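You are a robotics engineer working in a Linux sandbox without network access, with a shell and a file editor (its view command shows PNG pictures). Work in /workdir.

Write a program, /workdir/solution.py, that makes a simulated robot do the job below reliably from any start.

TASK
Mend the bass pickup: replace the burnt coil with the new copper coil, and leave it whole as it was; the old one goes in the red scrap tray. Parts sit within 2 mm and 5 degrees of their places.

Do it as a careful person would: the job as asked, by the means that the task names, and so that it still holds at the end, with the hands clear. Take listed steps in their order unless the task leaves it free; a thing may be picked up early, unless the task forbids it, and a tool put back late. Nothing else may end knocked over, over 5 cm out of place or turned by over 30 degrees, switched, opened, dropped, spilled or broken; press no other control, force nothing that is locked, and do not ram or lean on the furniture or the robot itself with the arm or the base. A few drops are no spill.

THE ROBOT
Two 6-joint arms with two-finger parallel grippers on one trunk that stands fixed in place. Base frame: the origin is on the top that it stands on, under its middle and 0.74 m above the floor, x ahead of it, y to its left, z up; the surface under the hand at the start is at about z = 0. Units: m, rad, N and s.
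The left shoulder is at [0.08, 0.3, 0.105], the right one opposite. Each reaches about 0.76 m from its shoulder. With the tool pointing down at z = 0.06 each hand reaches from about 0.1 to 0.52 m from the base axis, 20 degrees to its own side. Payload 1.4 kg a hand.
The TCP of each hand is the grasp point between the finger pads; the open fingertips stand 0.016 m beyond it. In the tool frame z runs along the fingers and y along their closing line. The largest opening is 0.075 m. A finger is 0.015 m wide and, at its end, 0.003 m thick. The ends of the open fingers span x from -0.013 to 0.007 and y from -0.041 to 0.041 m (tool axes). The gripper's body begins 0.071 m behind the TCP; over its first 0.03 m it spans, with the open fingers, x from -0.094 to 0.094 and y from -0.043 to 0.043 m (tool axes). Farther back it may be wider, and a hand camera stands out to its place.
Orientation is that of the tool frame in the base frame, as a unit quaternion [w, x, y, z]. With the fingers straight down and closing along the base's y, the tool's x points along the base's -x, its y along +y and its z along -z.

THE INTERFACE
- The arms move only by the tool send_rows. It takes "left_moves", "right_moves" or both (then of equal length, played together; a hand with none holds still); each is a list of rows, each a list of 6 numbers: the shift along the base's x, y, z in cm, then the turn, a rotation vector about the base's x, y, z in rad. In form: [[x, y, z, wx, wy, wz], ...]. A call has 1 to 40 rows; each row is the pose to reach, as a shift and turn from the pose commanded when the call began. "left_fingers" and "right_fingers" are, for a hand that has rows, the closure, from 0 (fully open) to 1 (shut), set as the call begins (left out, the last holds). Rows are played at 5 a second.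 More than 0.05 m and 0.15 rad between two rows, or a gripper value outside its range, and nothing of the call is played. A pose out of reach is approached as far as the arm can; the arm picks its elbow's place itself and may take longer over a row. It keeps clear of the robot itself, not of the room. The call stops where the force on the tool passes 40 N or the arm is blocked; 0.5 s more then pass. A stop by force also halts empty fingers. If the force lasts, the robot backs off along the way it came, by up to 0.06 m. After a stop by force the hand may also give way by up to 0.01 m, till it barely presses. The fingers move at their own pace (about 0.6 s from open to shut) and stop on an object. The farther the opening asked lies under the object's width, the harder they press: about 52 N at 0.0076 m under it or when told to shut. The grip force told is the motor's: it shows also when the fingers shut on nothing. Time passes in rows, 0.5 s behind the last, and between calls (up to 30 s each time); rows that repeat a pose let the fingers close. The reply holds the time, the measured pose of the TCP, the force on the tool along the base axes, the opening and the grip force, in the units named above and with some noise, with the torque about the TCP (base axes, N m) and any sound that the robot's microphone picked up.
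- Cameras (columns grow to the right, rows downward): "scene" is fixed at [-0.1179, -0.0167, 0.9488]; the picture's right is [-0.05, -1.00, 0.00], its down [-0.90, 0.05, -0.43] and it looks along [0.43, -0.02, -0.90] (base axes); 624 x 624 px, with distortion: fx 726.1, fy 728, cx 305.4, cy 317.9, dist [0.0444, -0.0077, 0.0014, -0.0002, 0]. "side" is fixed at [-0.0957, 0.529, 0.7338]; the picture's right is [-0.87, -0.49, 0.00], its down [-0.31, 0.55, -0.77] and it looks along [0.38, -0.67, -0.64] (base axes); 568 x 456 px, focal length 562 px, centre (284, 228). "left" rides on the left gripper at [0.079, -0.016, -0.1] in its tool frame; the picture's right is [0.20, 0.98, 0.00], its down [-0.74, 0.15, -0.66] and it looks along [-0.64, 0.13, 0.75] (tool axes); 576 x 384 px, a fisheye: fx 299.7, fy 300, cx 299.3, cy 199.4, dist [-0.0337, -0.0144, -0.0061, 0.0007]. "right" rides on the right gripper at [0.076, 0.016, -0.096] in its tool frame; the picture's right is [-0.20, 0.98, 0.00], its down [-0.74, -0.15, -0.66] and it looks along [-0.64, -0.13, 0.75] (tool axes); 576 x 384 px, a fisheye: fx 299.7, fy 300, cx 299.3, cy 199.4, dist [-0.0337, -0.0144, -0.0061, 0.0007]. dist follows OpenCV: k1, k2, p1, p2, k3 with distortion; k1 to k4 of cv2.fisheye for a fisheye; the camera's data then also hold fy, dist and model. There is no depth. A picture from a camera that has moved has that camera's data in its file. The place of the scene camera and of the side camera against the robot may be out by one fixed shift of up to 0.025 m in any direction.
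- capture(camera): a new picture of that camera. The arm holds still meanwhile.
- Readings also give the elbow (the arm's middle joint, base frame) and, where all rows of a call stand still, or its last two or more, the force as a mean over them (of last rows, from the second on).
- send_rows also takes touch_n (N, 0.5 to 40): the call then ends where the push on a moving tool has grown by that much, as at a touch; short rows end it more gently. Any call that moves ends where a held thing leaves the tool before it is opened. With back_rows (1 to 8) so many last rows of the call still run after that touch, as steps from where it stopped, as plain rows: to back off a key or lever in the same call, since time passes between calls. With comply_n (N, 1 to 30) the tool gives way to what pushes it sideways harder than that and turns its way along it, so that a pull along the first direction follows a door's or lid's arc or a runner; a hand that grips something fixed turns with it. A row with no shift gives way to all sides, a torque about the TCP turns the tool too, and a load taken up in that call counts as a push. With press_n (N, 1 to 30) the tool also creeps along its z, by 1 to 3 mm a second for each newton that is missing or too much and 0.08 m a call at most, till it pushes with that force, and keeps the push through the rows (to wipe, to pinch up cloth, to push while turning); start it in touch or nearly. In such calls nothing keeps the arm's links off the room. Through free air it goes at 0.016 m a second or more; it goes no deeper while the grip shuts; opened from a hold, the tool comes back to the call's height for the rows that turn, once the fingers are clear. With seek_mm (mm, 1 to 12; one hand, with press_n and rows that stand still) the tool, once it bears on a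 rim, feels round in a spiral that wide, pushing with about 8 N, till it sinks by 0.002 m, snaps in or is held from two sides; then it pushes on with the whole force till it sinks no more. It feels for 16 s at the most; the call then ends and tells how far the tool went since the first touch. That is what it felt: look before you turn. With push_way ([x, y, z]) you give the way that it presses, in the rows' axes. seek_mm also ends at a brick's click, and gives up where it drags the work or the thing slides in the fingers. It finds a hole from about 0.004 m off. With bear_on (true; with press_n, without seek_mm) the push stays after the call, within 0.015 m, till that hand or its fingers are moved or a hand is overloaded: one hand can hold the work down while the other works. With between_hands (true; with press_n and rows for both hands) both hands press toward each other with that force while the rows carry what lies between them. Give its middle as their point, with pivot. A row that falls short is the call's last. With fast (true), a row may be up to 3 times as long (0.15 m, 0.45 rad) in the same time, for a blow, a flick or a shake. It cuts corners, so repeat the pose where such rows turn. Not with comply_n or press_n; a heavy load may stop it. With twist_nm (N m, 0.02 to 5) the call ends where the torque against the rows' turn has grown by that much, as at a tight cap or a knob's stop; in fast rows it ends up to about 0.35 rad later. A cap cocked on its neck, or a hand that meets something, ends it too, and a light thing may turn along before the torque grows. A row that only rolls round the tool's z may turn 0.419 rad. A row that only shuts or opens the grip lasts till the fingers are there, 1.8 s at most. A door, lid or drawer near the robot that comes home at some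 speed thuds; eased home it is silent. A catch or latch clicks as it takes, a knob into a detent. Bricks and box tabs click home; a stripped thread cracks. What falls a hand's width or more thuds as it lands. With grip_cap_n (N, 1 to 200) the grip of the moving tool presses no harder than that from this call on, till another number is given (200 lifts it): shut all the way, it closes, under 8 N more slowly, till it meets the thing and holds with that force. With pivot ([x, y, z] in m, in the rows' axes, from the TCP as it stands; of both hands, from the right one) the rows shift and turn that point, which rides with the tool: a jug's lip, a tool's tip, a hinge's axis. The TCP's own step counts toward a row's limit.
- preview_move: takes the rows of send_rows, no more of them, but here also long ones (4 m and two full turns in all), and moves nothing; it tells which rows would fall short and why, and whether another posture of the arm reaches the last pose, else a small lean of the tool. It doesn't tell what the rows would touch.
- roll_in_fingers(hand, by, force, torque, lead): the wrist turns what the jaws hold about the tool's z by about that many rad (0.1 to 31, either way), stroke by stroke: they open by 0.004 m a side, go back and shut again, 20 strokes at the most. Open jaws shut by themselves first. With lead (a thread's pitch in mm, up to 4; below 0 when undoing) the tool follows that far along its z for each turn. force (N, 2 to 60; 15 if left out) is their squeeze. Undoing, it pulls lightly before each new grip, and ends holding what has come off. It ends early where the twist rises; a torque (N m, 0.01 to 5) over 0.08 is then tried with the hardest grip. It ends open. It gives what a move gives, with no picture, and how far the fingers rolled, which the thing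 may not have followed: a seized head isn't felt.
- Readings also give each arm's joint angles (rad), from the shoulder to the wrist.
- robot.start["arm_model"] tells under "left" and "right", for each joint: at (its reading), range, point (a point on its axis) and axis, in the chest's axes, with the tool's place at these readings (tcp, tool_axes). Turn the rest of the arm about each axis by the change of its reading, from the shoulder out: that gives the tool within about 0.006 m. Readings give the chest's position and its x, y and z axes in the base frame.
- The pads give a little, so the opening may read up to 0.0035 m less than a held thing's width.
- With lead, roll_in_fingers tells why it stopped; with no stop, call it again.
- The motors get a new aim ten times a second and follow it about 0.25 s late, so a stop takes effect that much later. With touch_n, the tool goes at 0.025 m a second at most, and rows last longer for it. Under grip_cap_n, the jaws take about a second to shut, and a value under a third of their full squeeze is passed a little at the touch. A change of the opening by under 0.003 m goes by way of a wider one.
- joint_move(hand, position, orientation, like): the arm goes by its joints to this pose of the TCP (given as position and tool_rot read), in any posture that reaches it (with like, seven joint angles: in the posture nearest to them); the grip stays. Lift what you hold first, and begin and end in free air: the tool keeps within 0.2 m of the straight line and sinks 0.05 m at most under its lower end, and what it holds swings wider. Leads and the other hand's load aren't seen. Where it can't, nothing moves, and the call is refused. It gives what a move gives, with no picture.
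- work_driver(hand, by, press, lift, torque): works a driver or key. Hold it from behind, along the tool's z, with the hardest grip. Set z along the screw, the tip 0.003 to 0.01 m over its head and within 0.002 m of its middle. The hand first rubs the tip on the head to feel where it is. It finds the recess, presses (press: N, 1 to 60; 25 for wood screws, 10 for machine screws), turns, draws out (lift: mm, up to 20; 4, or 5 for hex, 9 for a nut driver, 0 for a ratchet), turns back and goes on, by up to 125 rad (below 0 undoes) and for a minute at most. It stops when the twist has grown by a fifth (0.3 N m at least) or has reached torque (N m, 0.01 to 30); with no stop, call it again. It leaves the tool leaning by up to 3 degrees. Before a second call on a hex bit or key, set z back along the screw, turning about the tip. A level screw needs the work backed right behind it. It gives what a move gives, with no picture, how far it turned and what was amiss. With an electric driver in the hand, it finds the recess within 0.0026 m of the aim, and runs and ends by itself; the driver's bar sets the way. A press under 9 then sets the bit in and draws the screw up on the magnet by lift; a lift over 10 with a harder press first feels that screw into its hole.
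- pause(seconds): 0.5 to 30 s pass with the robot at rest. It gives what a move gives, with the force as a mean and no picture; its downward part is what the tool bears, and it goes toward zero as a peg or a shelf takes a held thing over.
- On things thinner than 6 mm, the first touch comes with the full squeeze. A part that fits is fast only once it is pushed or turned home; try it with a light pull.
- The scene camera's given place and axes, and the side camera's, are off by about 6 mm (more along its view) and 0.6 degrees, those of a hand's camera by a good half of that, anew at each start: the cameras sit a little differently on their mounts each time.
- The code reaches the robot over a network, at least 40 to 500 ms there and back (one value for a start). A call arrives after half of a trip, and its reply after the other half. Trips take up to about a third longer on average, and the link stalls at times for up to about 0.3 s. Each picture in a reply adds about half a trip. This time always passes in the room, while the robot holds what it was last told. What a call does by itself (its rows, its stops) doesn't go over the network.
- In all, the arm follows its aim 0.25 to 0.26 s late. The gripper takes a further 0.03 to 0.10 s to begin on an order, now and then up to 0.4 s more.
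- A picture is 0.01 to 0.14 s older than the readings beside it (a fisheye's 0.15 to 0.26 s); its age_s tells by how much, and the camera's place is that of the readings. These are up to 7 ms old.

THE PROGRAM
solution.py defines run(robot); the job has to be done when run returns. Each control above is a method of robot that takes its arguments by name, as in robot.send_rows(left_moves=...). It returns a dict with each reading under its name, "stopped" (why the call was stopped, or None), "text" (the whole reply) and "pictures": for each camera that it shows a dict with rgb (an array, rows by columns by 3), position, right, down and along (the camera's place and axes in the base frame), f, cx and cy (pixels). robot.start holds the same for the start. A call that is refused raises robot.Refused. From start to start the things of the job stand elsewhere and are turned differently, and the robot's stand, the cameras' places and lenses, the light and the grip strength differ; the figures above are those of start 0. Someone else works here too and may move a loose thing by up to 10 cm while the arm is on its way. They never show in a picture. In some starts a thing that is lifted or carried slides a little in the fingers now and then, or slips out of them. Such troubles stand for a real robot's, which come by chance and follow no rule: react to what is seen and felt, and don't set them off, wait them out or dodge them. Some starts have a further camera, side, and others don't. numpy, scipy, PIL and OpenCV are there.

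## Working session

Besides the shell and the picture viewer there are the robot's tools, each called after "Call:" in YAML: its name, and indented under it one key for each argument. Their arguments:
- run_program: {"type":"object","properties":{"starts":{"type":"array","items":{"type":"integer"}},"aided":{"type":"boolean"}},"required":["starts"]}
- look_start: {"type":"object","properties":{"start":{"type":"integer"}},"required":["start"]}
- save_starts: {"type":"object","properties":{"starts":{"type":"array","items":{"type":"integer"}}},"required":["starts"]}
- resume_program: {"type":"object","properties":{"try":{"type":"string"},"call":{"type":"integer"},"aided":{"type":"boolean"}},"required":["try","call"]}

Start 0 reads:
time: 0.0
left_position: [0.3974, 0.2935, 0.113]
left_tool_rot: [-0.005, -0.004, 1.0, -0.008]
left_wrist_force: [0.3, -0.3, -0.9]
left_wrist_torque: [-0.01, 0.02, 0.04]
left_finger_gap: 0.075
left_grasp_force: 0.0
left_joint angles: [0.009, 0.438, 0.0, 1.337, 1.377, 1.555, 0.019]
left_elbow: [0.1918, 0.299, 0.3438]
right_position: [0.3988, -0.294, 0.1217]
right_tool_rot: [-0.008, 0.004, 1.0, 0.007]
right_wrist_force: [0.8, 0.3, 0.7]
right_wrist_torque: [0.01, 0.01, -0.01]
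right_finger_gap: 0.075
right_grasp_force: 0.0
right_joint angles: [0.009, 0.452, 0.0, 1.286, 1.421, 1.557, 0.016]
right_elbow: [0.1949, -0.299, 0.3429]
chest position: [0.0002, -0.0001, 0.1048]
chest axes: [[1.0, 0.0, 0.0], [0.0, 1.0, 0.0], [0.0, 0.0, 1.0]]
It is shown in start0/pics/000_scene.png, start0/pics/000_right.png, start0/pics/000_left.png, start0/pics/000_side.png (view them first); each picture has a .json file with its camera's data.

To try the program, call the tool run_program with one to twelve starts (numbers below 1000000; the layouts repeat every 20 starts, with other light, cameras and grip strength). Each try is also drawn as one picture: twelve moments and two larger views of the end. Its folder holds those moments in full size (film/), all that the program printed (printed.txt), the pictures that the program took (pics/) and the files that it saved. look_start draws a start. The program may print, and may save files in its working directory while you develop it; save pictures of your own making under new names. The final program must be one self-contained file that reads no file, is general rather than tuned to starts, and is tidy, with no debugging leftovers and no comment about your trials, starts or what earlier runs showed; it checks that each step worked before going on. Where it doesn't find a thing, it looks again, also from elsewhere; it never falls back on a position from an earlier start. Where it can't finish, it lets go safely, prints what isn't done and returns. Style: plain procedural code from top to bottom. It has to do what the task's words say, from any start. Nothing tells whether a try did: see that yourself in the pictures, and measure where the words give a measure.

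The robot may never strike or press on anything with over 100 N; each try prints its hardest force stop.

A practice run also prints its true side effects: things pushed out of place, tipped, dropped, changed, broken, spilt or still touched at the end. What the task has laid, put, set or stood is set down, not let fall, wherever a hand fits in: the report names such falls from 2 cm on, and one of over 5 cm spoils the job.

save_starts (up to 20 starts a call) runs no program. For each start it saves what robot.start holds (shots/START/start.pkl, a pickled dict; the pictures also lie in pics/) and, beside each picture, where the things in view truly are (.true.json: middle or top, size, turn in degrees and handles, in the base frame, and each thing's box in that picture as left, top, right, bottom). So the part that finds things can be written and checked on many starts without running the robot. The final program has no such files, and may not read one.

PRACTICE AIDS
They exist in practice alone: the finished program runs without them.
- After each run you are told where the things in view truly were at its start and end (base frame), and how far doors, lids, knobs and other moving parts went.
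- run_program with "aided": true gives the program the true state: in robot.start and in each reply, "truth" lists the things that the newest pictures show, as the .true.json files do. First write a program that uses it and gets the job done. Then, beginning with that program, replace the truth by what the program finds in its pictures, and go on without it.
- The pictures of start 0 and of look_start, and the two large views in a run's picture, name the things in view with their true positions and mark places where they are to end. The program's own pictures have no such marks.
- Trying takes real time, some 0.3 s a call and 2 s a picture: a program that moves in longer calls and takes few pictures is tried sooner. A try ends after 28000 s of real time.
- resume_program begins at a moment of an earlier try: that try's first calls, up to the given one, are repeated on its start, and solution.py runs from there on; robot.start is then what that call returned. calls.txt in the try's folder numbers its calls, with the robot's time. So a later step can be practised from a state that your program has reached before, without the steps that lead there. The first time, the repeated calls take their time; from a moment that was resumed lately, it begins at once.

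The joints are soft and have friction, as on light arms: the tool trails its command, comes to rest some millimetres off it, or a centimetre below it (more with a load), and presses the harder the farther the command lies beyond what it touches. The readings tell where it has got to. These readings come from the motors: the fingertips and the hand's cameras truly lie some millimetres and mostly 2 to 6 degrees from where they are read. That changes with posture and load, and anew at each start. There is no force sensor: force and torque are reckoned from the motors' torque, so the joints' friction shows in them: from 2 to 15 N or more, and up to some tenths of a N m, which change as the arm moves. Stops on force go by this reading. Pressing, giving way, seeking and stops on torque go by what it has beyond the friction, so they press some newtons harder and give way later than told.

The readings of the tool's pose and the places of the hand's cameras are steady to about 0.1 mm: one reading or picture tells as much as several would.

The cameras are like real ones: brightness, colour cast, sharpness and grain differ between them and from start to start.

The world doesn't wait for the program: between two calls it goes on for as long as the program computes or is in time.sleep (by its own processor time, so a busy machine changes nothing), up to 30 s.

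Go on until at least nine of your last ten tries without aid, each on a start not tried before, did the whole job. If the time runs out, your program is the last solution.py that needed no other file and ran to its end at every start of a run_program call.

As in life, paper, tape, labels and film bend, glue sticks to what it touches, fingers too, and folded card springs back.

```bash
cd /workdir; ls -laR . | head -50; nproc; free -g; python -c "import cv2, scipy, numpy; print(cv2.__version__, scipy.__version__, numpy.__version__)"; pip list 2>/dev/null
```

```text
.:
total 16
drwxr-xr-x  4 agent agent 4096 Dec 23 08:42 .
drwxr-xr-x 22 root  root  4096 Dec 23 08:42 ..
drwxr-xr-x  2 agent agent 4096 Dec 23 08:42 pics
drwxr-xr-x  3 agent agent 4096 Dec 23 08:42 start0

./pics:
total 8
drwxr-xr-x 2 agent agent 4096 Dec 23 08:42 .
drwxr-xr-x 4 agent agent 4096 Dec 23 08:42 ..

./start0:
total 12
drwxr-xr-x 3 agent agent 4096 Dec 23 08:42 .
drwxr-xr-x 4 agent agent 4096 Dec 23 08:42 ..
drwxr-xr-x 2 agent agent 4096 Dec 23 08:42 pics

./start0/pics:
total 1596
drwxr-xr-x 2 agent agent   4096 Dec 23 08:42 .
drwxr-xr-x 3 agent agent   4096 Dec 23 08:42 ..
-rw-r--r-- 1 agent agent    273 Jan  1  1970 000_left.json
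-rw-r--r-- 1 agent agent 345809 Jan  1  1970 000_left.png
-rw-r--r-- 1 agent agent    275 Jan  1  1970 000_right.json
-rw-r--r-- 1 agent agent 335865 Jan  1  1970 000_right.png
-rw-r--r-- 1 agent agent    280 Jan  1  1970 000_scene.json
-rw-r--r-- 1 agent agent 515669 Jan  1  1970 000_scene.png
-rw-r--r-- 1 agent agent    197 Jan  1  1970 000_side.json
-rw-r--r-- 1 agent agent 406773 Jan  1  1970 000_side.png
2
               total        used        free      shared  buff/cache   available
Mem:               3           0           3           0           0           3
Swap:              0           0           0
4.12.0 1.16.1 2.3.5
```

View /workdir/start0/pics/000_scene.png

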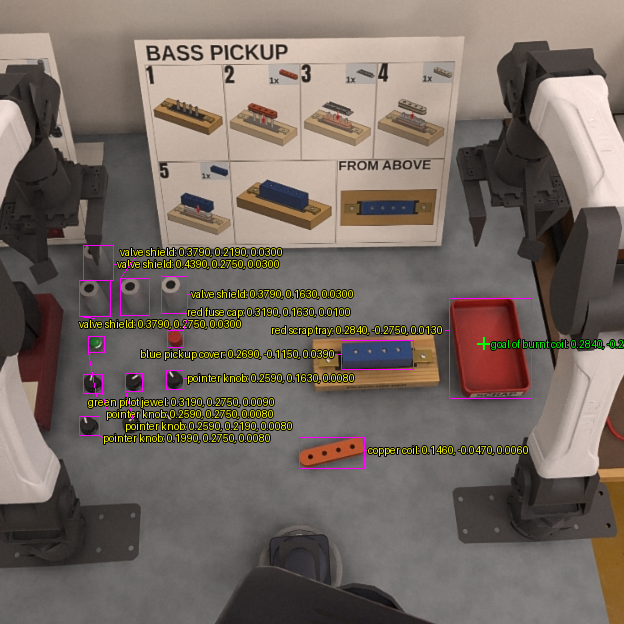

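View /workdir/start0/pics/000_right.png

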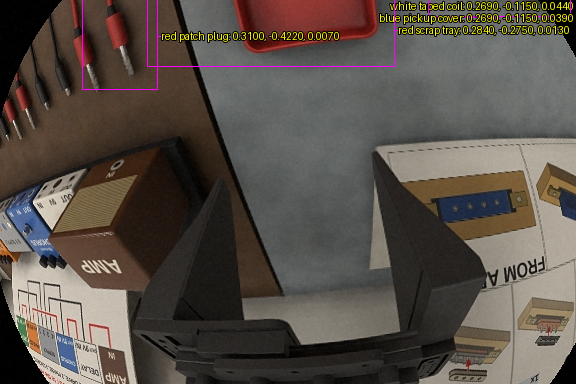

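View /workdir/start0/pics/000_left.png

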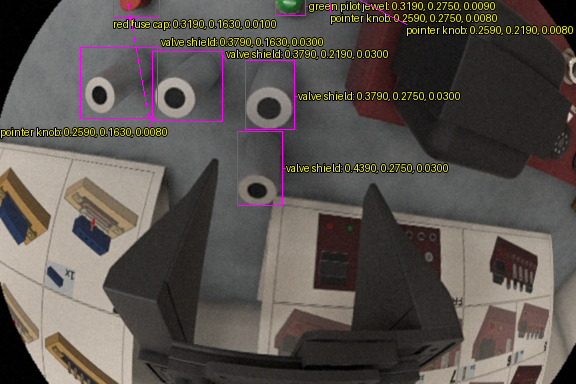

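View /workdir/start0/pics/000_side.png

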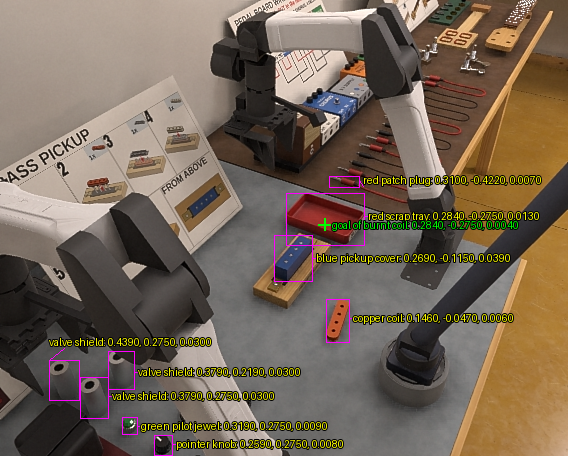

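```bash
cd /workdir; cat start0/pics/*.json; python -c "
from PIL import Image
im=Image.open('start0/pics/000_scene.png')
im.crop((130,30,470,255)).resize((1530,1012),Image.LANCZOS).save('/tmp/a.png')
"
```

```text
{"position": [0.3202, 0.2783, 0.2134], "right": [-0.213, 0.977, -0.014], "down": [0.7437, 0.1714, 0.6463], "along": [0.6337, 0.1273, -0.763], "f": 299.7, "cx": 299.3, "cy": 199.4, "fy": 300.0, "dist": [-0.0337, -0.0144, -0.0061, 0.0007], "model": "fisheye", "age_s": 0.245}{"position": [0.3258, -0.28, 0.219], "right": [0.2102, 0.9776, 0.0106], "down": [0.7476, -0.1677, 0.6427], "along": [0.6301, -0.1272, -0.7661], "f": 299.7, "cx": 299.3, "cy": 199.4, "fy": 300.0, "dist": [-0.0337, -0.0144, -0.0061, 0.0007], "model": "fisheye", "age_s": 0.211}{"position": [-0.1179, -0.0167, 0.9488], "right": [-0.0542, -0.9985, 0.0], "down": [-0.9022, 0.0489, -0.4286], "along": [0.4279, -0.0232, -0.9035], "f": 726.1, "cx": 305.4, "cy": 317.9, "fy": 728.0, "dist": [0.0444, -0.0077, 0.0014, -0.0002, 0], "model": "radial", "age_s": 0.041}{"position": [-0.0957, 0.529, 0.7338], "right": [-0.869, -0.4948, 0.0], "down": [-0.3146, 0.5524, -0.7719], "along": [0.382, -0.6708, -0.6357], "f": 562.2, "cx": 284.0, "cy": 228.0, "age_s": 0.054}
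```

View /tmp/a.png

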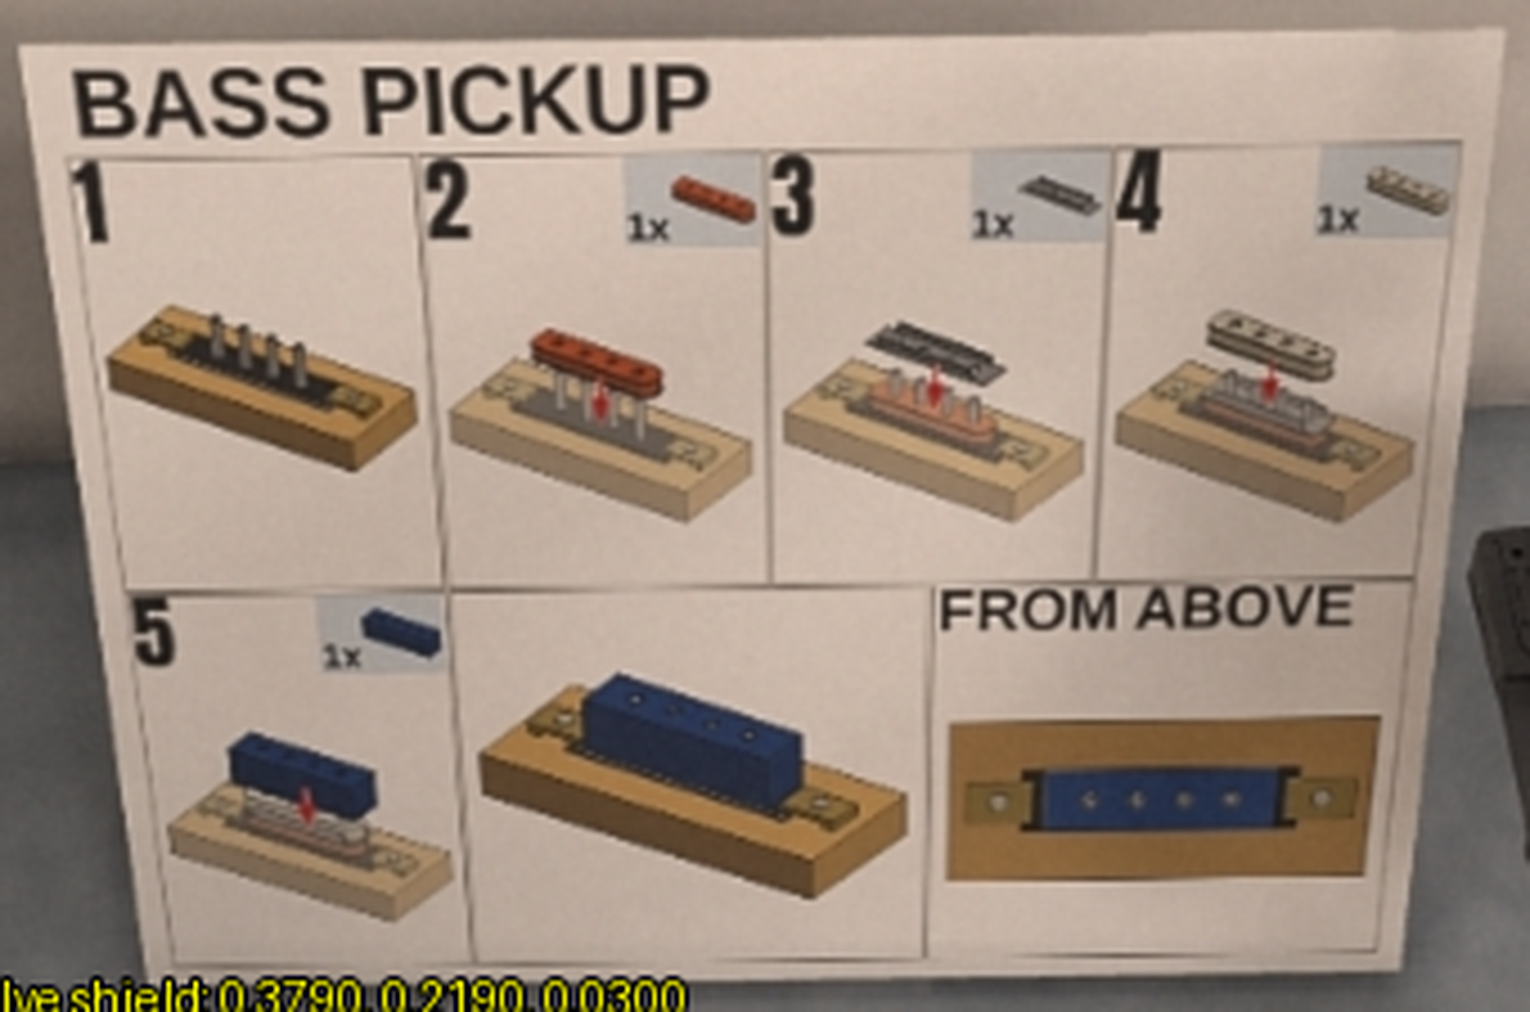

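Call:
save_starts:
  starts: [0,1,2,3,4,5,6,7,8,9,10,11,12,13,14,15,16,17,18,19]

```text
shots/0: start.pkl, pics/000_scene.true.json, pics/000_right.true.json, pics/000_left.true.json, pics/000_side.true.json
shots/1: start.pkl, pics/000_scene.true.json, pics/000_right.true.json, pics/000_left.true.json, pics/000_side.true.json
shots/2: start.pkl, pics/000_scene.true.json, pics/000_right.true.json, pics/000_left.true.json, pics/000_side.true.json
shots/3: start.pkl, pics/000_scene.true.json, pics/000_right.true.json, pics/000_left.true.json, pics/000_side.true.json
shots/4: start.pkl, pics/000_scene.true.json, pics/000_right.true.json, pics/000_left.true.json, pics/000_side.true.json
shots/5: start.pkl, pics/000_scene.true.json, pics/000_right.true.json, pics/000_left.true.json, pics/000_side.true.json
shots/6: start.pkl, pics/000_scene.true.json, pics/000_right.true.json, pics/000_left.true.json, pics/000_side.true.json
shots/7: start.pkl, pics/000_scene.true.json, pics/000_right.true.json, pics/000_left.true.json, pics/000_side.true.json
shots/8: start.pkl, pics/000_scene.true.json, pics/000_right.true.json, pics/000_left.true.json, pics/000_side.true.json
shots/9: start.pkl, pics/000_scene.true.json, pics/000_right.true.json, pics/000_left.true.json, pics/000_side.true.json
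shots/10: start.pkl, pics/000_scene.true.json, pics/000_right.true.json, pics/000_left.true.json, pics/000_side.true.json
shots/11: start.pkl, pics/000_scene.true.json, pics/000_right.true.json, pics/000_left.true.json, pics/000_side.true.json
shots/12: start.pkl, pics/000_scene.true.json, pics/000_right.true.json, pics/000_left.true.json, pics/000_side.true.json
shots/13: start.pkl, pics/000_scene.true.json, pics/000_right.true.json, pics/000_left.true.json, pics/000_side.true.json
shots/14: start.pkl, pics/000_scene.true.json, pics/000_right.true.json, pics/000_left.true.json, pics/000_side.true.json
shots/15: start.pkl, pics/000_scene.true.json, pics/000_right.true.json, pics/000_left.true.json, pics/000_side.true.json
shots/16: start.pkl, pics/000_scene.true.json, pics/000_right.true.json, pics/000_left.true.json, pics/000_side.true.json
shots/17: start.pkl, pics/000_scene.true.json, pics/000_right.true.json, pics/000_left.true.json, pics/000_side.true.json
shots/18: start.pkl, pics/000_scene.true.json, pics/000_right.true.json, pics/000_left.true.json, pics/000_side.true.json
shots/19: start.pkl, pics/000_scene.true.json, pics/000_right.true.json, pics/000_left.true.json, pics/000_side.true.json
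```

```bash
cd /workdir; ls shots/0 shots/0/pics; cat shots/0/pics/000_scene.true.json; echo; cat shots/0/pics/000_right.true.json; python -c "
import pickle
d=pickle.load(open('shots/0/start.pkl','rb'))
for k,v in d.items():
    if k!='pictures': print(k,':',v)
print(d['pictures'].keys())
print({k:v for k,v in d['pictures']['left'].items() if k!='rgb'})
"
```

```text
shots/0:
pics
start.pkl

shots/0/pics:
000_left.json
000_left.png
000_left.true.json
000_right.json
000_right.png
000_right.true.json
000_scene.json
000_scene.png
000_scene.true.json
000_side.json
000_side.png
000_side.true.json
{"time_s": 0.0, "things": [{"name": "copper coil", "centre": [0.146, -0.047, 0.006], "size": [0.086, 0.021, 0.011], "yaw": 101.0, "tilt": 0, "foot_top_z": [0.0, 0.011], "box": [299, 437, 364, 468]}, {"name": "white taped coil", "centre": [0.269, -0.115, 0.044], "size": [0.086, 0.018, 0.013], "yaw": -90.0, "tilt": 0, "foot_top_z": [0.037, 0.05]}, {"name": "blue pickup cover", "centre": [0.269, -0.115, 0.039], "size": [0.093, 0.026, 0.027], "yaw": -90.0, "tilt": 0, "foot_top_z": [0.025, 0.053], "box": [341, 340, 413, 369]}, {"name": "scrap", "top": [0.284, -0.275, 0.004], "size": [0.134, 0.084], "yaw": 0.0}, {"name": "valve shield", "centre": [0.379, 0.275, 0.03], "size": [0.027, 0.027, 0.06], "yaw": -90.0, "tilt": 0, "foot_top_z": [0.0, 0.06], "box": [79, 280, 110, 316]}, {"name": "valve shield", "centre": [0.439, 0.275, 0.03], "size": [0.027, 0.027, 0.06], "yaw": -90.0, "tilt": 0, "foot_top_z": [0.0, 0.06], "box": [83, 245, 113, 280]}, {"name": "valve shield", "centre": [0.379, 0.219, 0.03], "size": [0.027, 0.027, 0.06], "yaw": -90.0, "tilt": 0, "foot_top_z": [0.0, 0.06], "box": [120, 278, 149, 315]}, {"name": "green pilot jewel", "centre": [0.319, 0.275, 0.009], "size": [0.019, 0.018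, 0.017], "yaw": -90.0, "tilt": 0, "foot_top_z": [0.0, 0.017], "box": [88, 336, 104, 352]}, {"name": "valve shield", "centre": [0.379, 0.163, 0.03], "size": [0.027, 0.027, 0.06], "yaw": -90.0, "tilt": 0, "foot_top_z": [0.0, 0.06], "box": [161, 276, 187, 313]}, {"name": "red scrap tray", "centre": [0.284, -0.275, 0.013], "size": [0.14, 0.09, 0.026], "yaw": 0.0, "tilt": 0, "foot_top_z": [0.0, 0.026], "box": [449, 298, 531, 398]}, {"name": "pointer knob", "centre": [0.259, 0.275, 0.008], "size": [0.023, 0.022, 0.016], "yaw": -100.0, "tilt": 0, "foot_top_z": [0.0, 0.016], "box": [83, 374, 102, 393]}, {"name": "red fuse cap", "centre": [0.319, 0.163, 0.01], "size": [0.019, 0.018, 0.02], "yaw": -90.0, "tilt": 0, "foot_top_z": [0.0, 0.02], "box": [167, 330, 183, 347]}, {"name": "pointer knob", "centre": [0.259, 0.219, 0.008], "size": [0.023, 0.022, 0.016], "yaw": -145.0, "tilt": 0, "foot_top_z": [0.0, 0.016], "box": [125, 373, 142, 391]}, {"name": "red patch plug", "centre": [0.31, -0.422, 0.007], "size": [0.014, 0.014, 0.07], "yaw": -90.0, "tilt": 90, "foot_top_z": [0.0, 0.014]}, {"name": "pointer knob", "centre": [0.259, 0.163, 0.008], "size": [0.023, 0.022, 0.016], "yaw": -60.0, "tilt": 0, "foot_top_z": [0.0, 0.016], "box": [166, 370, 183, 389]}, {"name": "pointer knob", "centre": [0.199, 0.275, 0.008], "size": [0.023, 0.022, 0.016], "yaw": -70.0, "tilt": 0, "foot_top_z": [0.0, 0.016], "box": [79, 416, 99, 435]}]}
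{"time_s": 0.0, "things": [{"name": "copper coil", "centre": [0.146, -0.047, 0.006], "size": [0.086, 0.021, 0.011], "yaw": 101.0, "tilt": 0, "foot_top_z": [0.0, 0.011]}, {"name": "white taped coil", "centre": [0.269, -0.115, 0.044], "size": [0.086, 0.018, 0.013], "yaw": -90.0, "tilt": 0, "foot_top_z": [0.037, 0.05], "box": [480, -72, 545, -21]}, {"name": "blue pickup cover", "centre": [0.269, -0.115, 0.039], "size": [0.093, 0.026, 0.027], "yaw": -90.0, "tilt": 0, "foot_top_z": [0.025, 0.053], "box": [428, -94, 570, 16]}, {"name": "scrap", "top": [0.284, -0.275, 0.004], "size": [0.134, 0.084], "yaw": 0.0}, {"name": "valve shield", "centre": [0.379, 0.275, 0.03], "size": [0.027, 0.027, 0.06], "yaw": -90.0, "tilt": 0, "foot_top_z": [0.0, 0.06]}, {"name": "valve shield", "centre": [0.439, 0.275, 0.03], "size": [0.027, 0.027, 0.06], "yaw": -90.0, "tilt": 0, "foot_top_z": [0.0, 0.06]}, {"name": "valve shield", "centre": [0.379, 0.219, 0.03], "size": [0.027, 0.027, 0.06], "yaw": -90.0, "tilt": 0, "foot_top_z": [0.0, 0.06]}, {"name": "green pilot jewel", "centre": [0.319, 0.275, 0.009], "size": [0.019, 0.018, 0.017], "yaw": -90.0, "tilt": 0, "foot_top_z": [0.0, 0.017]}, {"name": "valve shield", "centre": [0.379, 0.163, 0.03], "size": [0.027, 0.027, 0.06], "yaw": -90.0, "tilt": 0, "foot_top_z": [0.0, 0.06]}, {"name": "red scrap tray", "centre": [0.284, -0.275, 0.013], "size": [0.14, 0.09, 0.026], "yaw": 0.0, "tilt": 0, "foot_top_z": [0.0, 0.026], "box": [147, -111, 394, 66]}, {"name": "pointer knob", "centre": [0.259, 0.275, 0.008], "size": [0.023, 0.022, 0.016], "yaw": -100.0, "tilt": 0, "foot_top_z": [0.0, 0.016]}, {"name": "red fuse cap", "centre": [0.319, 0.163, 0.01], "size": [0.019, 0.018, 0.02], "yaw": -90.0, "tilt": 0, "foot_top_z": [0.0, 0.02]}, {"name": "pointer knob",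 "centre": [0.259, 0.219, 0.008], "size": [0.023, 0.022, 0.016], "yaw": -145.0, "tilt": 0, "foot_top_z": [0.0, 0.016]}, {"name": "red patch plug", "centre": [0.31, -0.422, 0.007], "size": [0.014, 0.014, 0.07], "yaw": -90.0, "tilt": 90, "foot_top_z": [0.0, 0.014], "box": [82, -11, 157, 89]}, {"name": "pointer knob", "centre": [0.259, 0.163, 0.008], "size": [0.023, 0.022, 0.016], "yaw": -60.0, "tilt": 0, "foot_top_z": [0.0, 0.016]}, {"name": "pointer knob", "centre": [0.199, 0.275, 0.008], "size": [0.023, 0.022, 0.016], "yaw": -70.0, "tilt": 0, "foot_top_z": [0.0, 0.016]}]}stopped : None
text : time: 0.0
left_position: [0.3974, 0.2935, 0.113]
left_tool_rot: [-0.005, -0.004, 1.0, -0.008]
left_wrist_force: [0.3, -0.3, -0.9]
left_wrist_torque: [-0.01, 0.02, 0.04]
left_finger_gap: 0.075
left_grasp_force: 0.0
left_joint angles: [0.009, 0.438, 0.0, 1.337, 1.377, 1.555, 0.019]
left_elbow: [0.1918, 0.299, 0.3438]
right_position: [0.3988, -0.294, 0.1217]
right_tool_rot: [-0.008, 0.004, 1.0, 0.007]
right_wrist_force: [0.8, 0.3, 0.7]
right_wrist_torque: [0.01, 0.01, -0.01]
right_finger_gap: 0.075
right_grasp_force: 0.0
right_joint angles: [0.009, 0.452, 0.0, 1.286, 1.421, 1.557, 0.016]
right_elbow: [0.1949, -0.299, 0.3429]
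chest position: [0.0002, -0.0001, 0.1048]
chest axes: [[1.0, 0.0, 0.0], [0.0, 1.0, 0.0], [0.0, 0.0, 1.0]]
time : 0.0
left_position : [0.3974, 0.2935, 0.113]
left_tool_rot : [-0.005, -0.004, 1.0, -0.008]
left_wrist_force : [0.3, -0.3, -0.9]
left_wrist_torque : [-0.01, 0.02, 0.04]
left_finger_gap : 0.075
left_grasp_force : 0.0
left_joint angles : [0.009, 0.438, 0.0, 1.337, 1.377, 1.555, 0.019]
left_elbow : [0.1918, 0.299, 0.3438]
right_position : [0.3988, -0.294, 0.1217]
right_tool_rot : [-0.008, 0.004, 1.0, 0.007]
right_wrist_force : [0.8, 0.3, 0.7]
right_wrist_torque : [0.01, 0.01, -0.01]
right_finger_gap : 0.075
right_grasp_force : 0.0
right_joint angles : [0.009, 0.452, 0.0, 1.286, 1.421, 1.557, 0.016]
right_elbow : [0.1949, -0.299, 0.3429]
chest position : [0.0002, -0.0001, 0.1048]
chest axes : [[1.0, 0.0, 0.0], [0.0, 1.0, 0.0], [0.0, 0.0, 1.0]]
arm_model : {'left': {'at': [0.00925, 0.43878, 0.0, 1.33657, 1.37706, 1.55456, 0.0185], 'range': [[-2.58309, 3.01942], [-1.53589, 2.05949], [0.0, 0.0], [0.03491, 3.05433], [-1.53589, 1.53589], [0.03491, 3.10669], [-2.05949, 2.05949]], 'point': [[0.06, 0.3, -0.0409], [0.08, 0.2998, 0.0], [0.08, 0.2998, 0.0], [0.1922, 0.2988, 0.239], [0.4442, 0.2964, 0.248], [0.4829, 0.2961, 0.1735], [0.443, 0.2959, 0.1387]], 'axis': [[0.0, 0.0, -1.0], [0.0093, 1.0, 0.0], [0.0, 0.0, 0.0], [0.0093, 1.0, 0.0], [0.0093, 1.0, 0.0], [0.9999, -0.0093, -0.011], [0.0112, 0.0161, 0.9998]], 'slides': [False, False, False, False, False, False, False], 'tcp': [0.3976, 0.2934, 0.0082], 'tool_axes': [[-0.9999, -0.0092, 0.0113], [-0.0094, 0.9998, -0.016], [-0.0112, -0.0161, -0.9998]]}, 'right': {'at': [0.00803, 0.45169, 0.0, 1.28543, 1.42035, 1.55614, 0.01623], 'range': [[-2.58309, 3.01942], [-1.53589, 2.05949], [0.0, 0.0], [0.03491, 3.05433], [-1.53589, 1.53589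], [0.03491, 3.10669], [-2.05949, 2.05949]], 'point': [[0.06, -0.3, -0.0409], [0.08, -0.2998, 0.0], [0.08, -0.2998, 0.0], [0.1952, -0.2989, 0.2376], [0.4468, -0.2969, 0.2561], [0.4851, -0.2966, 0.1815], [0.445, -0.2964, 0.1469]], 'axis': [[0.0, 0.0, 1.0], [-0.008, 1.0, 0.0], [0.0, 0.0, 0.0], [-0.008, 1.0, 0.0], [-0.008, 1.0, 0.0], [-0.9998, -0.008, 0.016], [-0.0161, 0.0145, -0.9998]], 'slides': [False, False, False, False, False, False, False], 'tcp': [0.3989, -0.2941, 0.0166], 'tool_axes': [[-0.9998, 0.0083, 0.0162], [0.0085, 0.9999, 0.0144], [-0.0161, 0.0145, -0.9998]]}}
dict_keys(['scene', 'right', 'left', 'side'])
{'position': array([0.3202, 0.2783, 0.2134]), 'right': array([-0.213,  0.977, -0.014]), 'down': array([0.7437, 0.1714, 0.6463]), 'along': array([ 0.6337,  0.1273, -0.763 ]), 'f': 299.7, 'cx': 299.3, 'cy': 199.4, 'fy': 300.0, 'dist': array([-0.0337, -0.0144, -0.0061,  0.0007]), 'model': 'fisheye', 'age_s': 0.245}
```

```bash
cd /workdir; python -c "
from PIL import Image
import pickle
for g in range(2):
  W=Image.new('RGB',(4*500,3*500))
  for i in range(10):
    d=pickle.load(open(f'shots/{g*10+i}/start.pkl','rb'))
    im=Image.fromarray(d['pictures']['scene']['rgb'])
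    print(g*10+i,im.size,list(d['pictures']),d['pictures']['scene']['position'],d['pictures']['scene']['f'],d['left_position'],d['right_position'],d['chest position'])
    W.paste(im.resize((500,500),Image.LANCZOS),((i%4)*500,(i//4)*500))
  W.save(f'/tmp/m{g}.png')
"
```

```text
0 (624, 624) ['scene', 'right', 'left', 'side'] [-0.1179 -0.0167  0.9488] 726.1 [0.3974, 0.2935, 0.113] [0.3988, -0.294, 0.1217] [0.0002, -0.0001, 0.1048]
1 (624, 624) ['scene', 'right', 'left', 'side'] [-0.1786 -0.1016  1.2786] 842.1 [0.3985, 0.2931, 0.1127] [0.398, -0.294, 0.1209] [0.0, -0.0, 0.1051]
2 (624, 624) ['scene', 'right', 'left', 'side'] [0.0439 0.0295 1.0214] 607.6 [0.3096, 0.2939, 0.1391] [0.3978, -0.2943, 0.1215] [0.0002, 0.0001, 0.1049]
3 (624, 624) ['scene', 'right', 'left', 'side'] [-0.1222  0.0099  0.9704] 733.6 [0.3889, 0.2191, 0.1253] [0.3979, -0.2941, 0.1214] [0.0001, 0.0001, 0.1049]
4 (624, 624) ['scene', 'right', 'left', 'side'] [-0.0961 -0.0978  0.9939] 634.8 [0.398, 0.2938, 0.1253] [0.3974, -0.2934, 0.1254] [-0.0001, -0.0002, 0.1051]
5 (624, 624) ['scene', 'right', 'left', 'side'] [ 0.0342 -0.0309  0.9964] 764.8 [0.3985, 0.2939, 0.1137] [0.3979, -0.2943, 0.1223] [-0.0001, 0.0, 0.1049]
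6 (624, 624) ['scene', 'right', 'left', 'side'] [0.1345 0.1248 0.9598] 732.2 [0.3889, 0.2192, 0.1288] [0.3986, -0.2941, 0.1222] [-0.0001, -0.0001, 0.105]
7 (624, 624) ['scene', 'right', 'left', 'side'] [0.1227 0.1015 0.9703] 629.1 [0.3973, 0.2929, 0.1182] [0.3973, -0.2943, 0.126] [0.0002, -0.0, 0.1049]
8 (624, 624) ['scene', 'right', 'left', 'side'] [0.0116 0.0474 0.9694] 559.8 [0.3982, 0.2935, 0.1438] [0.3981, -0.294, 0.1211] [-0.0003, 0.0, 0.1049]
9 (624, 624) ['scene', 'right', 'left', 'side'] [0.0243 0.1749 0.9698] 644.8 [0.3974, 0.2932, 0.1156] [0.3987, -0.2938, 0.1231] [0.0, 0.0002, 0.1051]
10 (624, 624) ['scene', 'right', 'left', 'side'] [0.0704 0.0646 0.9872] 607.4 [0.398, 0.2934, 0.1123] [0.3981, -0.2938, 0.1213] [0.0, 0.0001, 0.1052]
11 (624, 624) ['scene', 'right', 'left', 'side'] [ 0.0962 -0.046   1.0159] 715.3 [0.3979, 0.2932, 0.1047] [0.3988, -0.2934, 0.1214] [-0.0001, -0.0001, 0.1051]
12 (624, 624) ['scene', 'right', 'left', 'side'] [-0.0482 -0.1101  0.9418] 731.9 [0.3885, 0.2191, 0.133] [0.3979, -0.2934, 0.1209] [0.0001, -0.0, 0.1049]
13 (624, 624) ['scene', 'right', 'left', 'side'] [-0.0893  0.0044  0.9725] 709.2 [0.3978, 0.2933, 0.1133] [0.3981, -0.2937, 0.1215] [0.0, -0.0001, 0.1049]
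14 (624, 624) ['scene', 'right', 'left', 'side'] [-0.0077  0.061   0.9728] 632.5 [0.3973, 0.2939, 0.1199] [0.3974, -0.294, 0.1269] [0.0001, -0.0001, 0.1051]
15 (624, 624) ['scene', 'right', 'left', 'side'] [-0.0353 -0.0992  0.922 ] 750.7 [0.3969, 0.2927, 0.1127] [0.3977, -0.2939, 0.1215] [-0.0001, 0.0, 0.105]
16 (624, 624) ['scene', 'right', 'left', 'side'] [0.3319 0.0858 1.0294] 706.6 [0.3982, 0.2932, 0.1457] [0.3984, -0.2937, 0.1209] [0.0001, 0.0001, 0.1049]
17 (624, 624) ['scene', 'right', 'left', 'side'] [-0.0384 -0.0823  0.9698] 815.4 [0.3974, 0.293, 0.1125] [0.3979, -0.2941, 0.1211] [-0.0, -0.0001, 0.1051]
18 (624, 624) ['scene', 'right', 'left', 'side'] [-0.0785 -0.1148  0.9595] 842.1 [0.3981, 0.2926, 0.1116] [0.3987, -0.2929, 0.1245] [-0.0, -0.0002, 0.105]
19 (624, 624) ['scene', 'right', 'left', 'side'] [-0.0464 -0.037   0.931 ] 678.0 [0.3885, 0.2199, 0.1242] [0.3994, -0.2938, 0.1274] [0.0001, -0.0002, 0.105]
```

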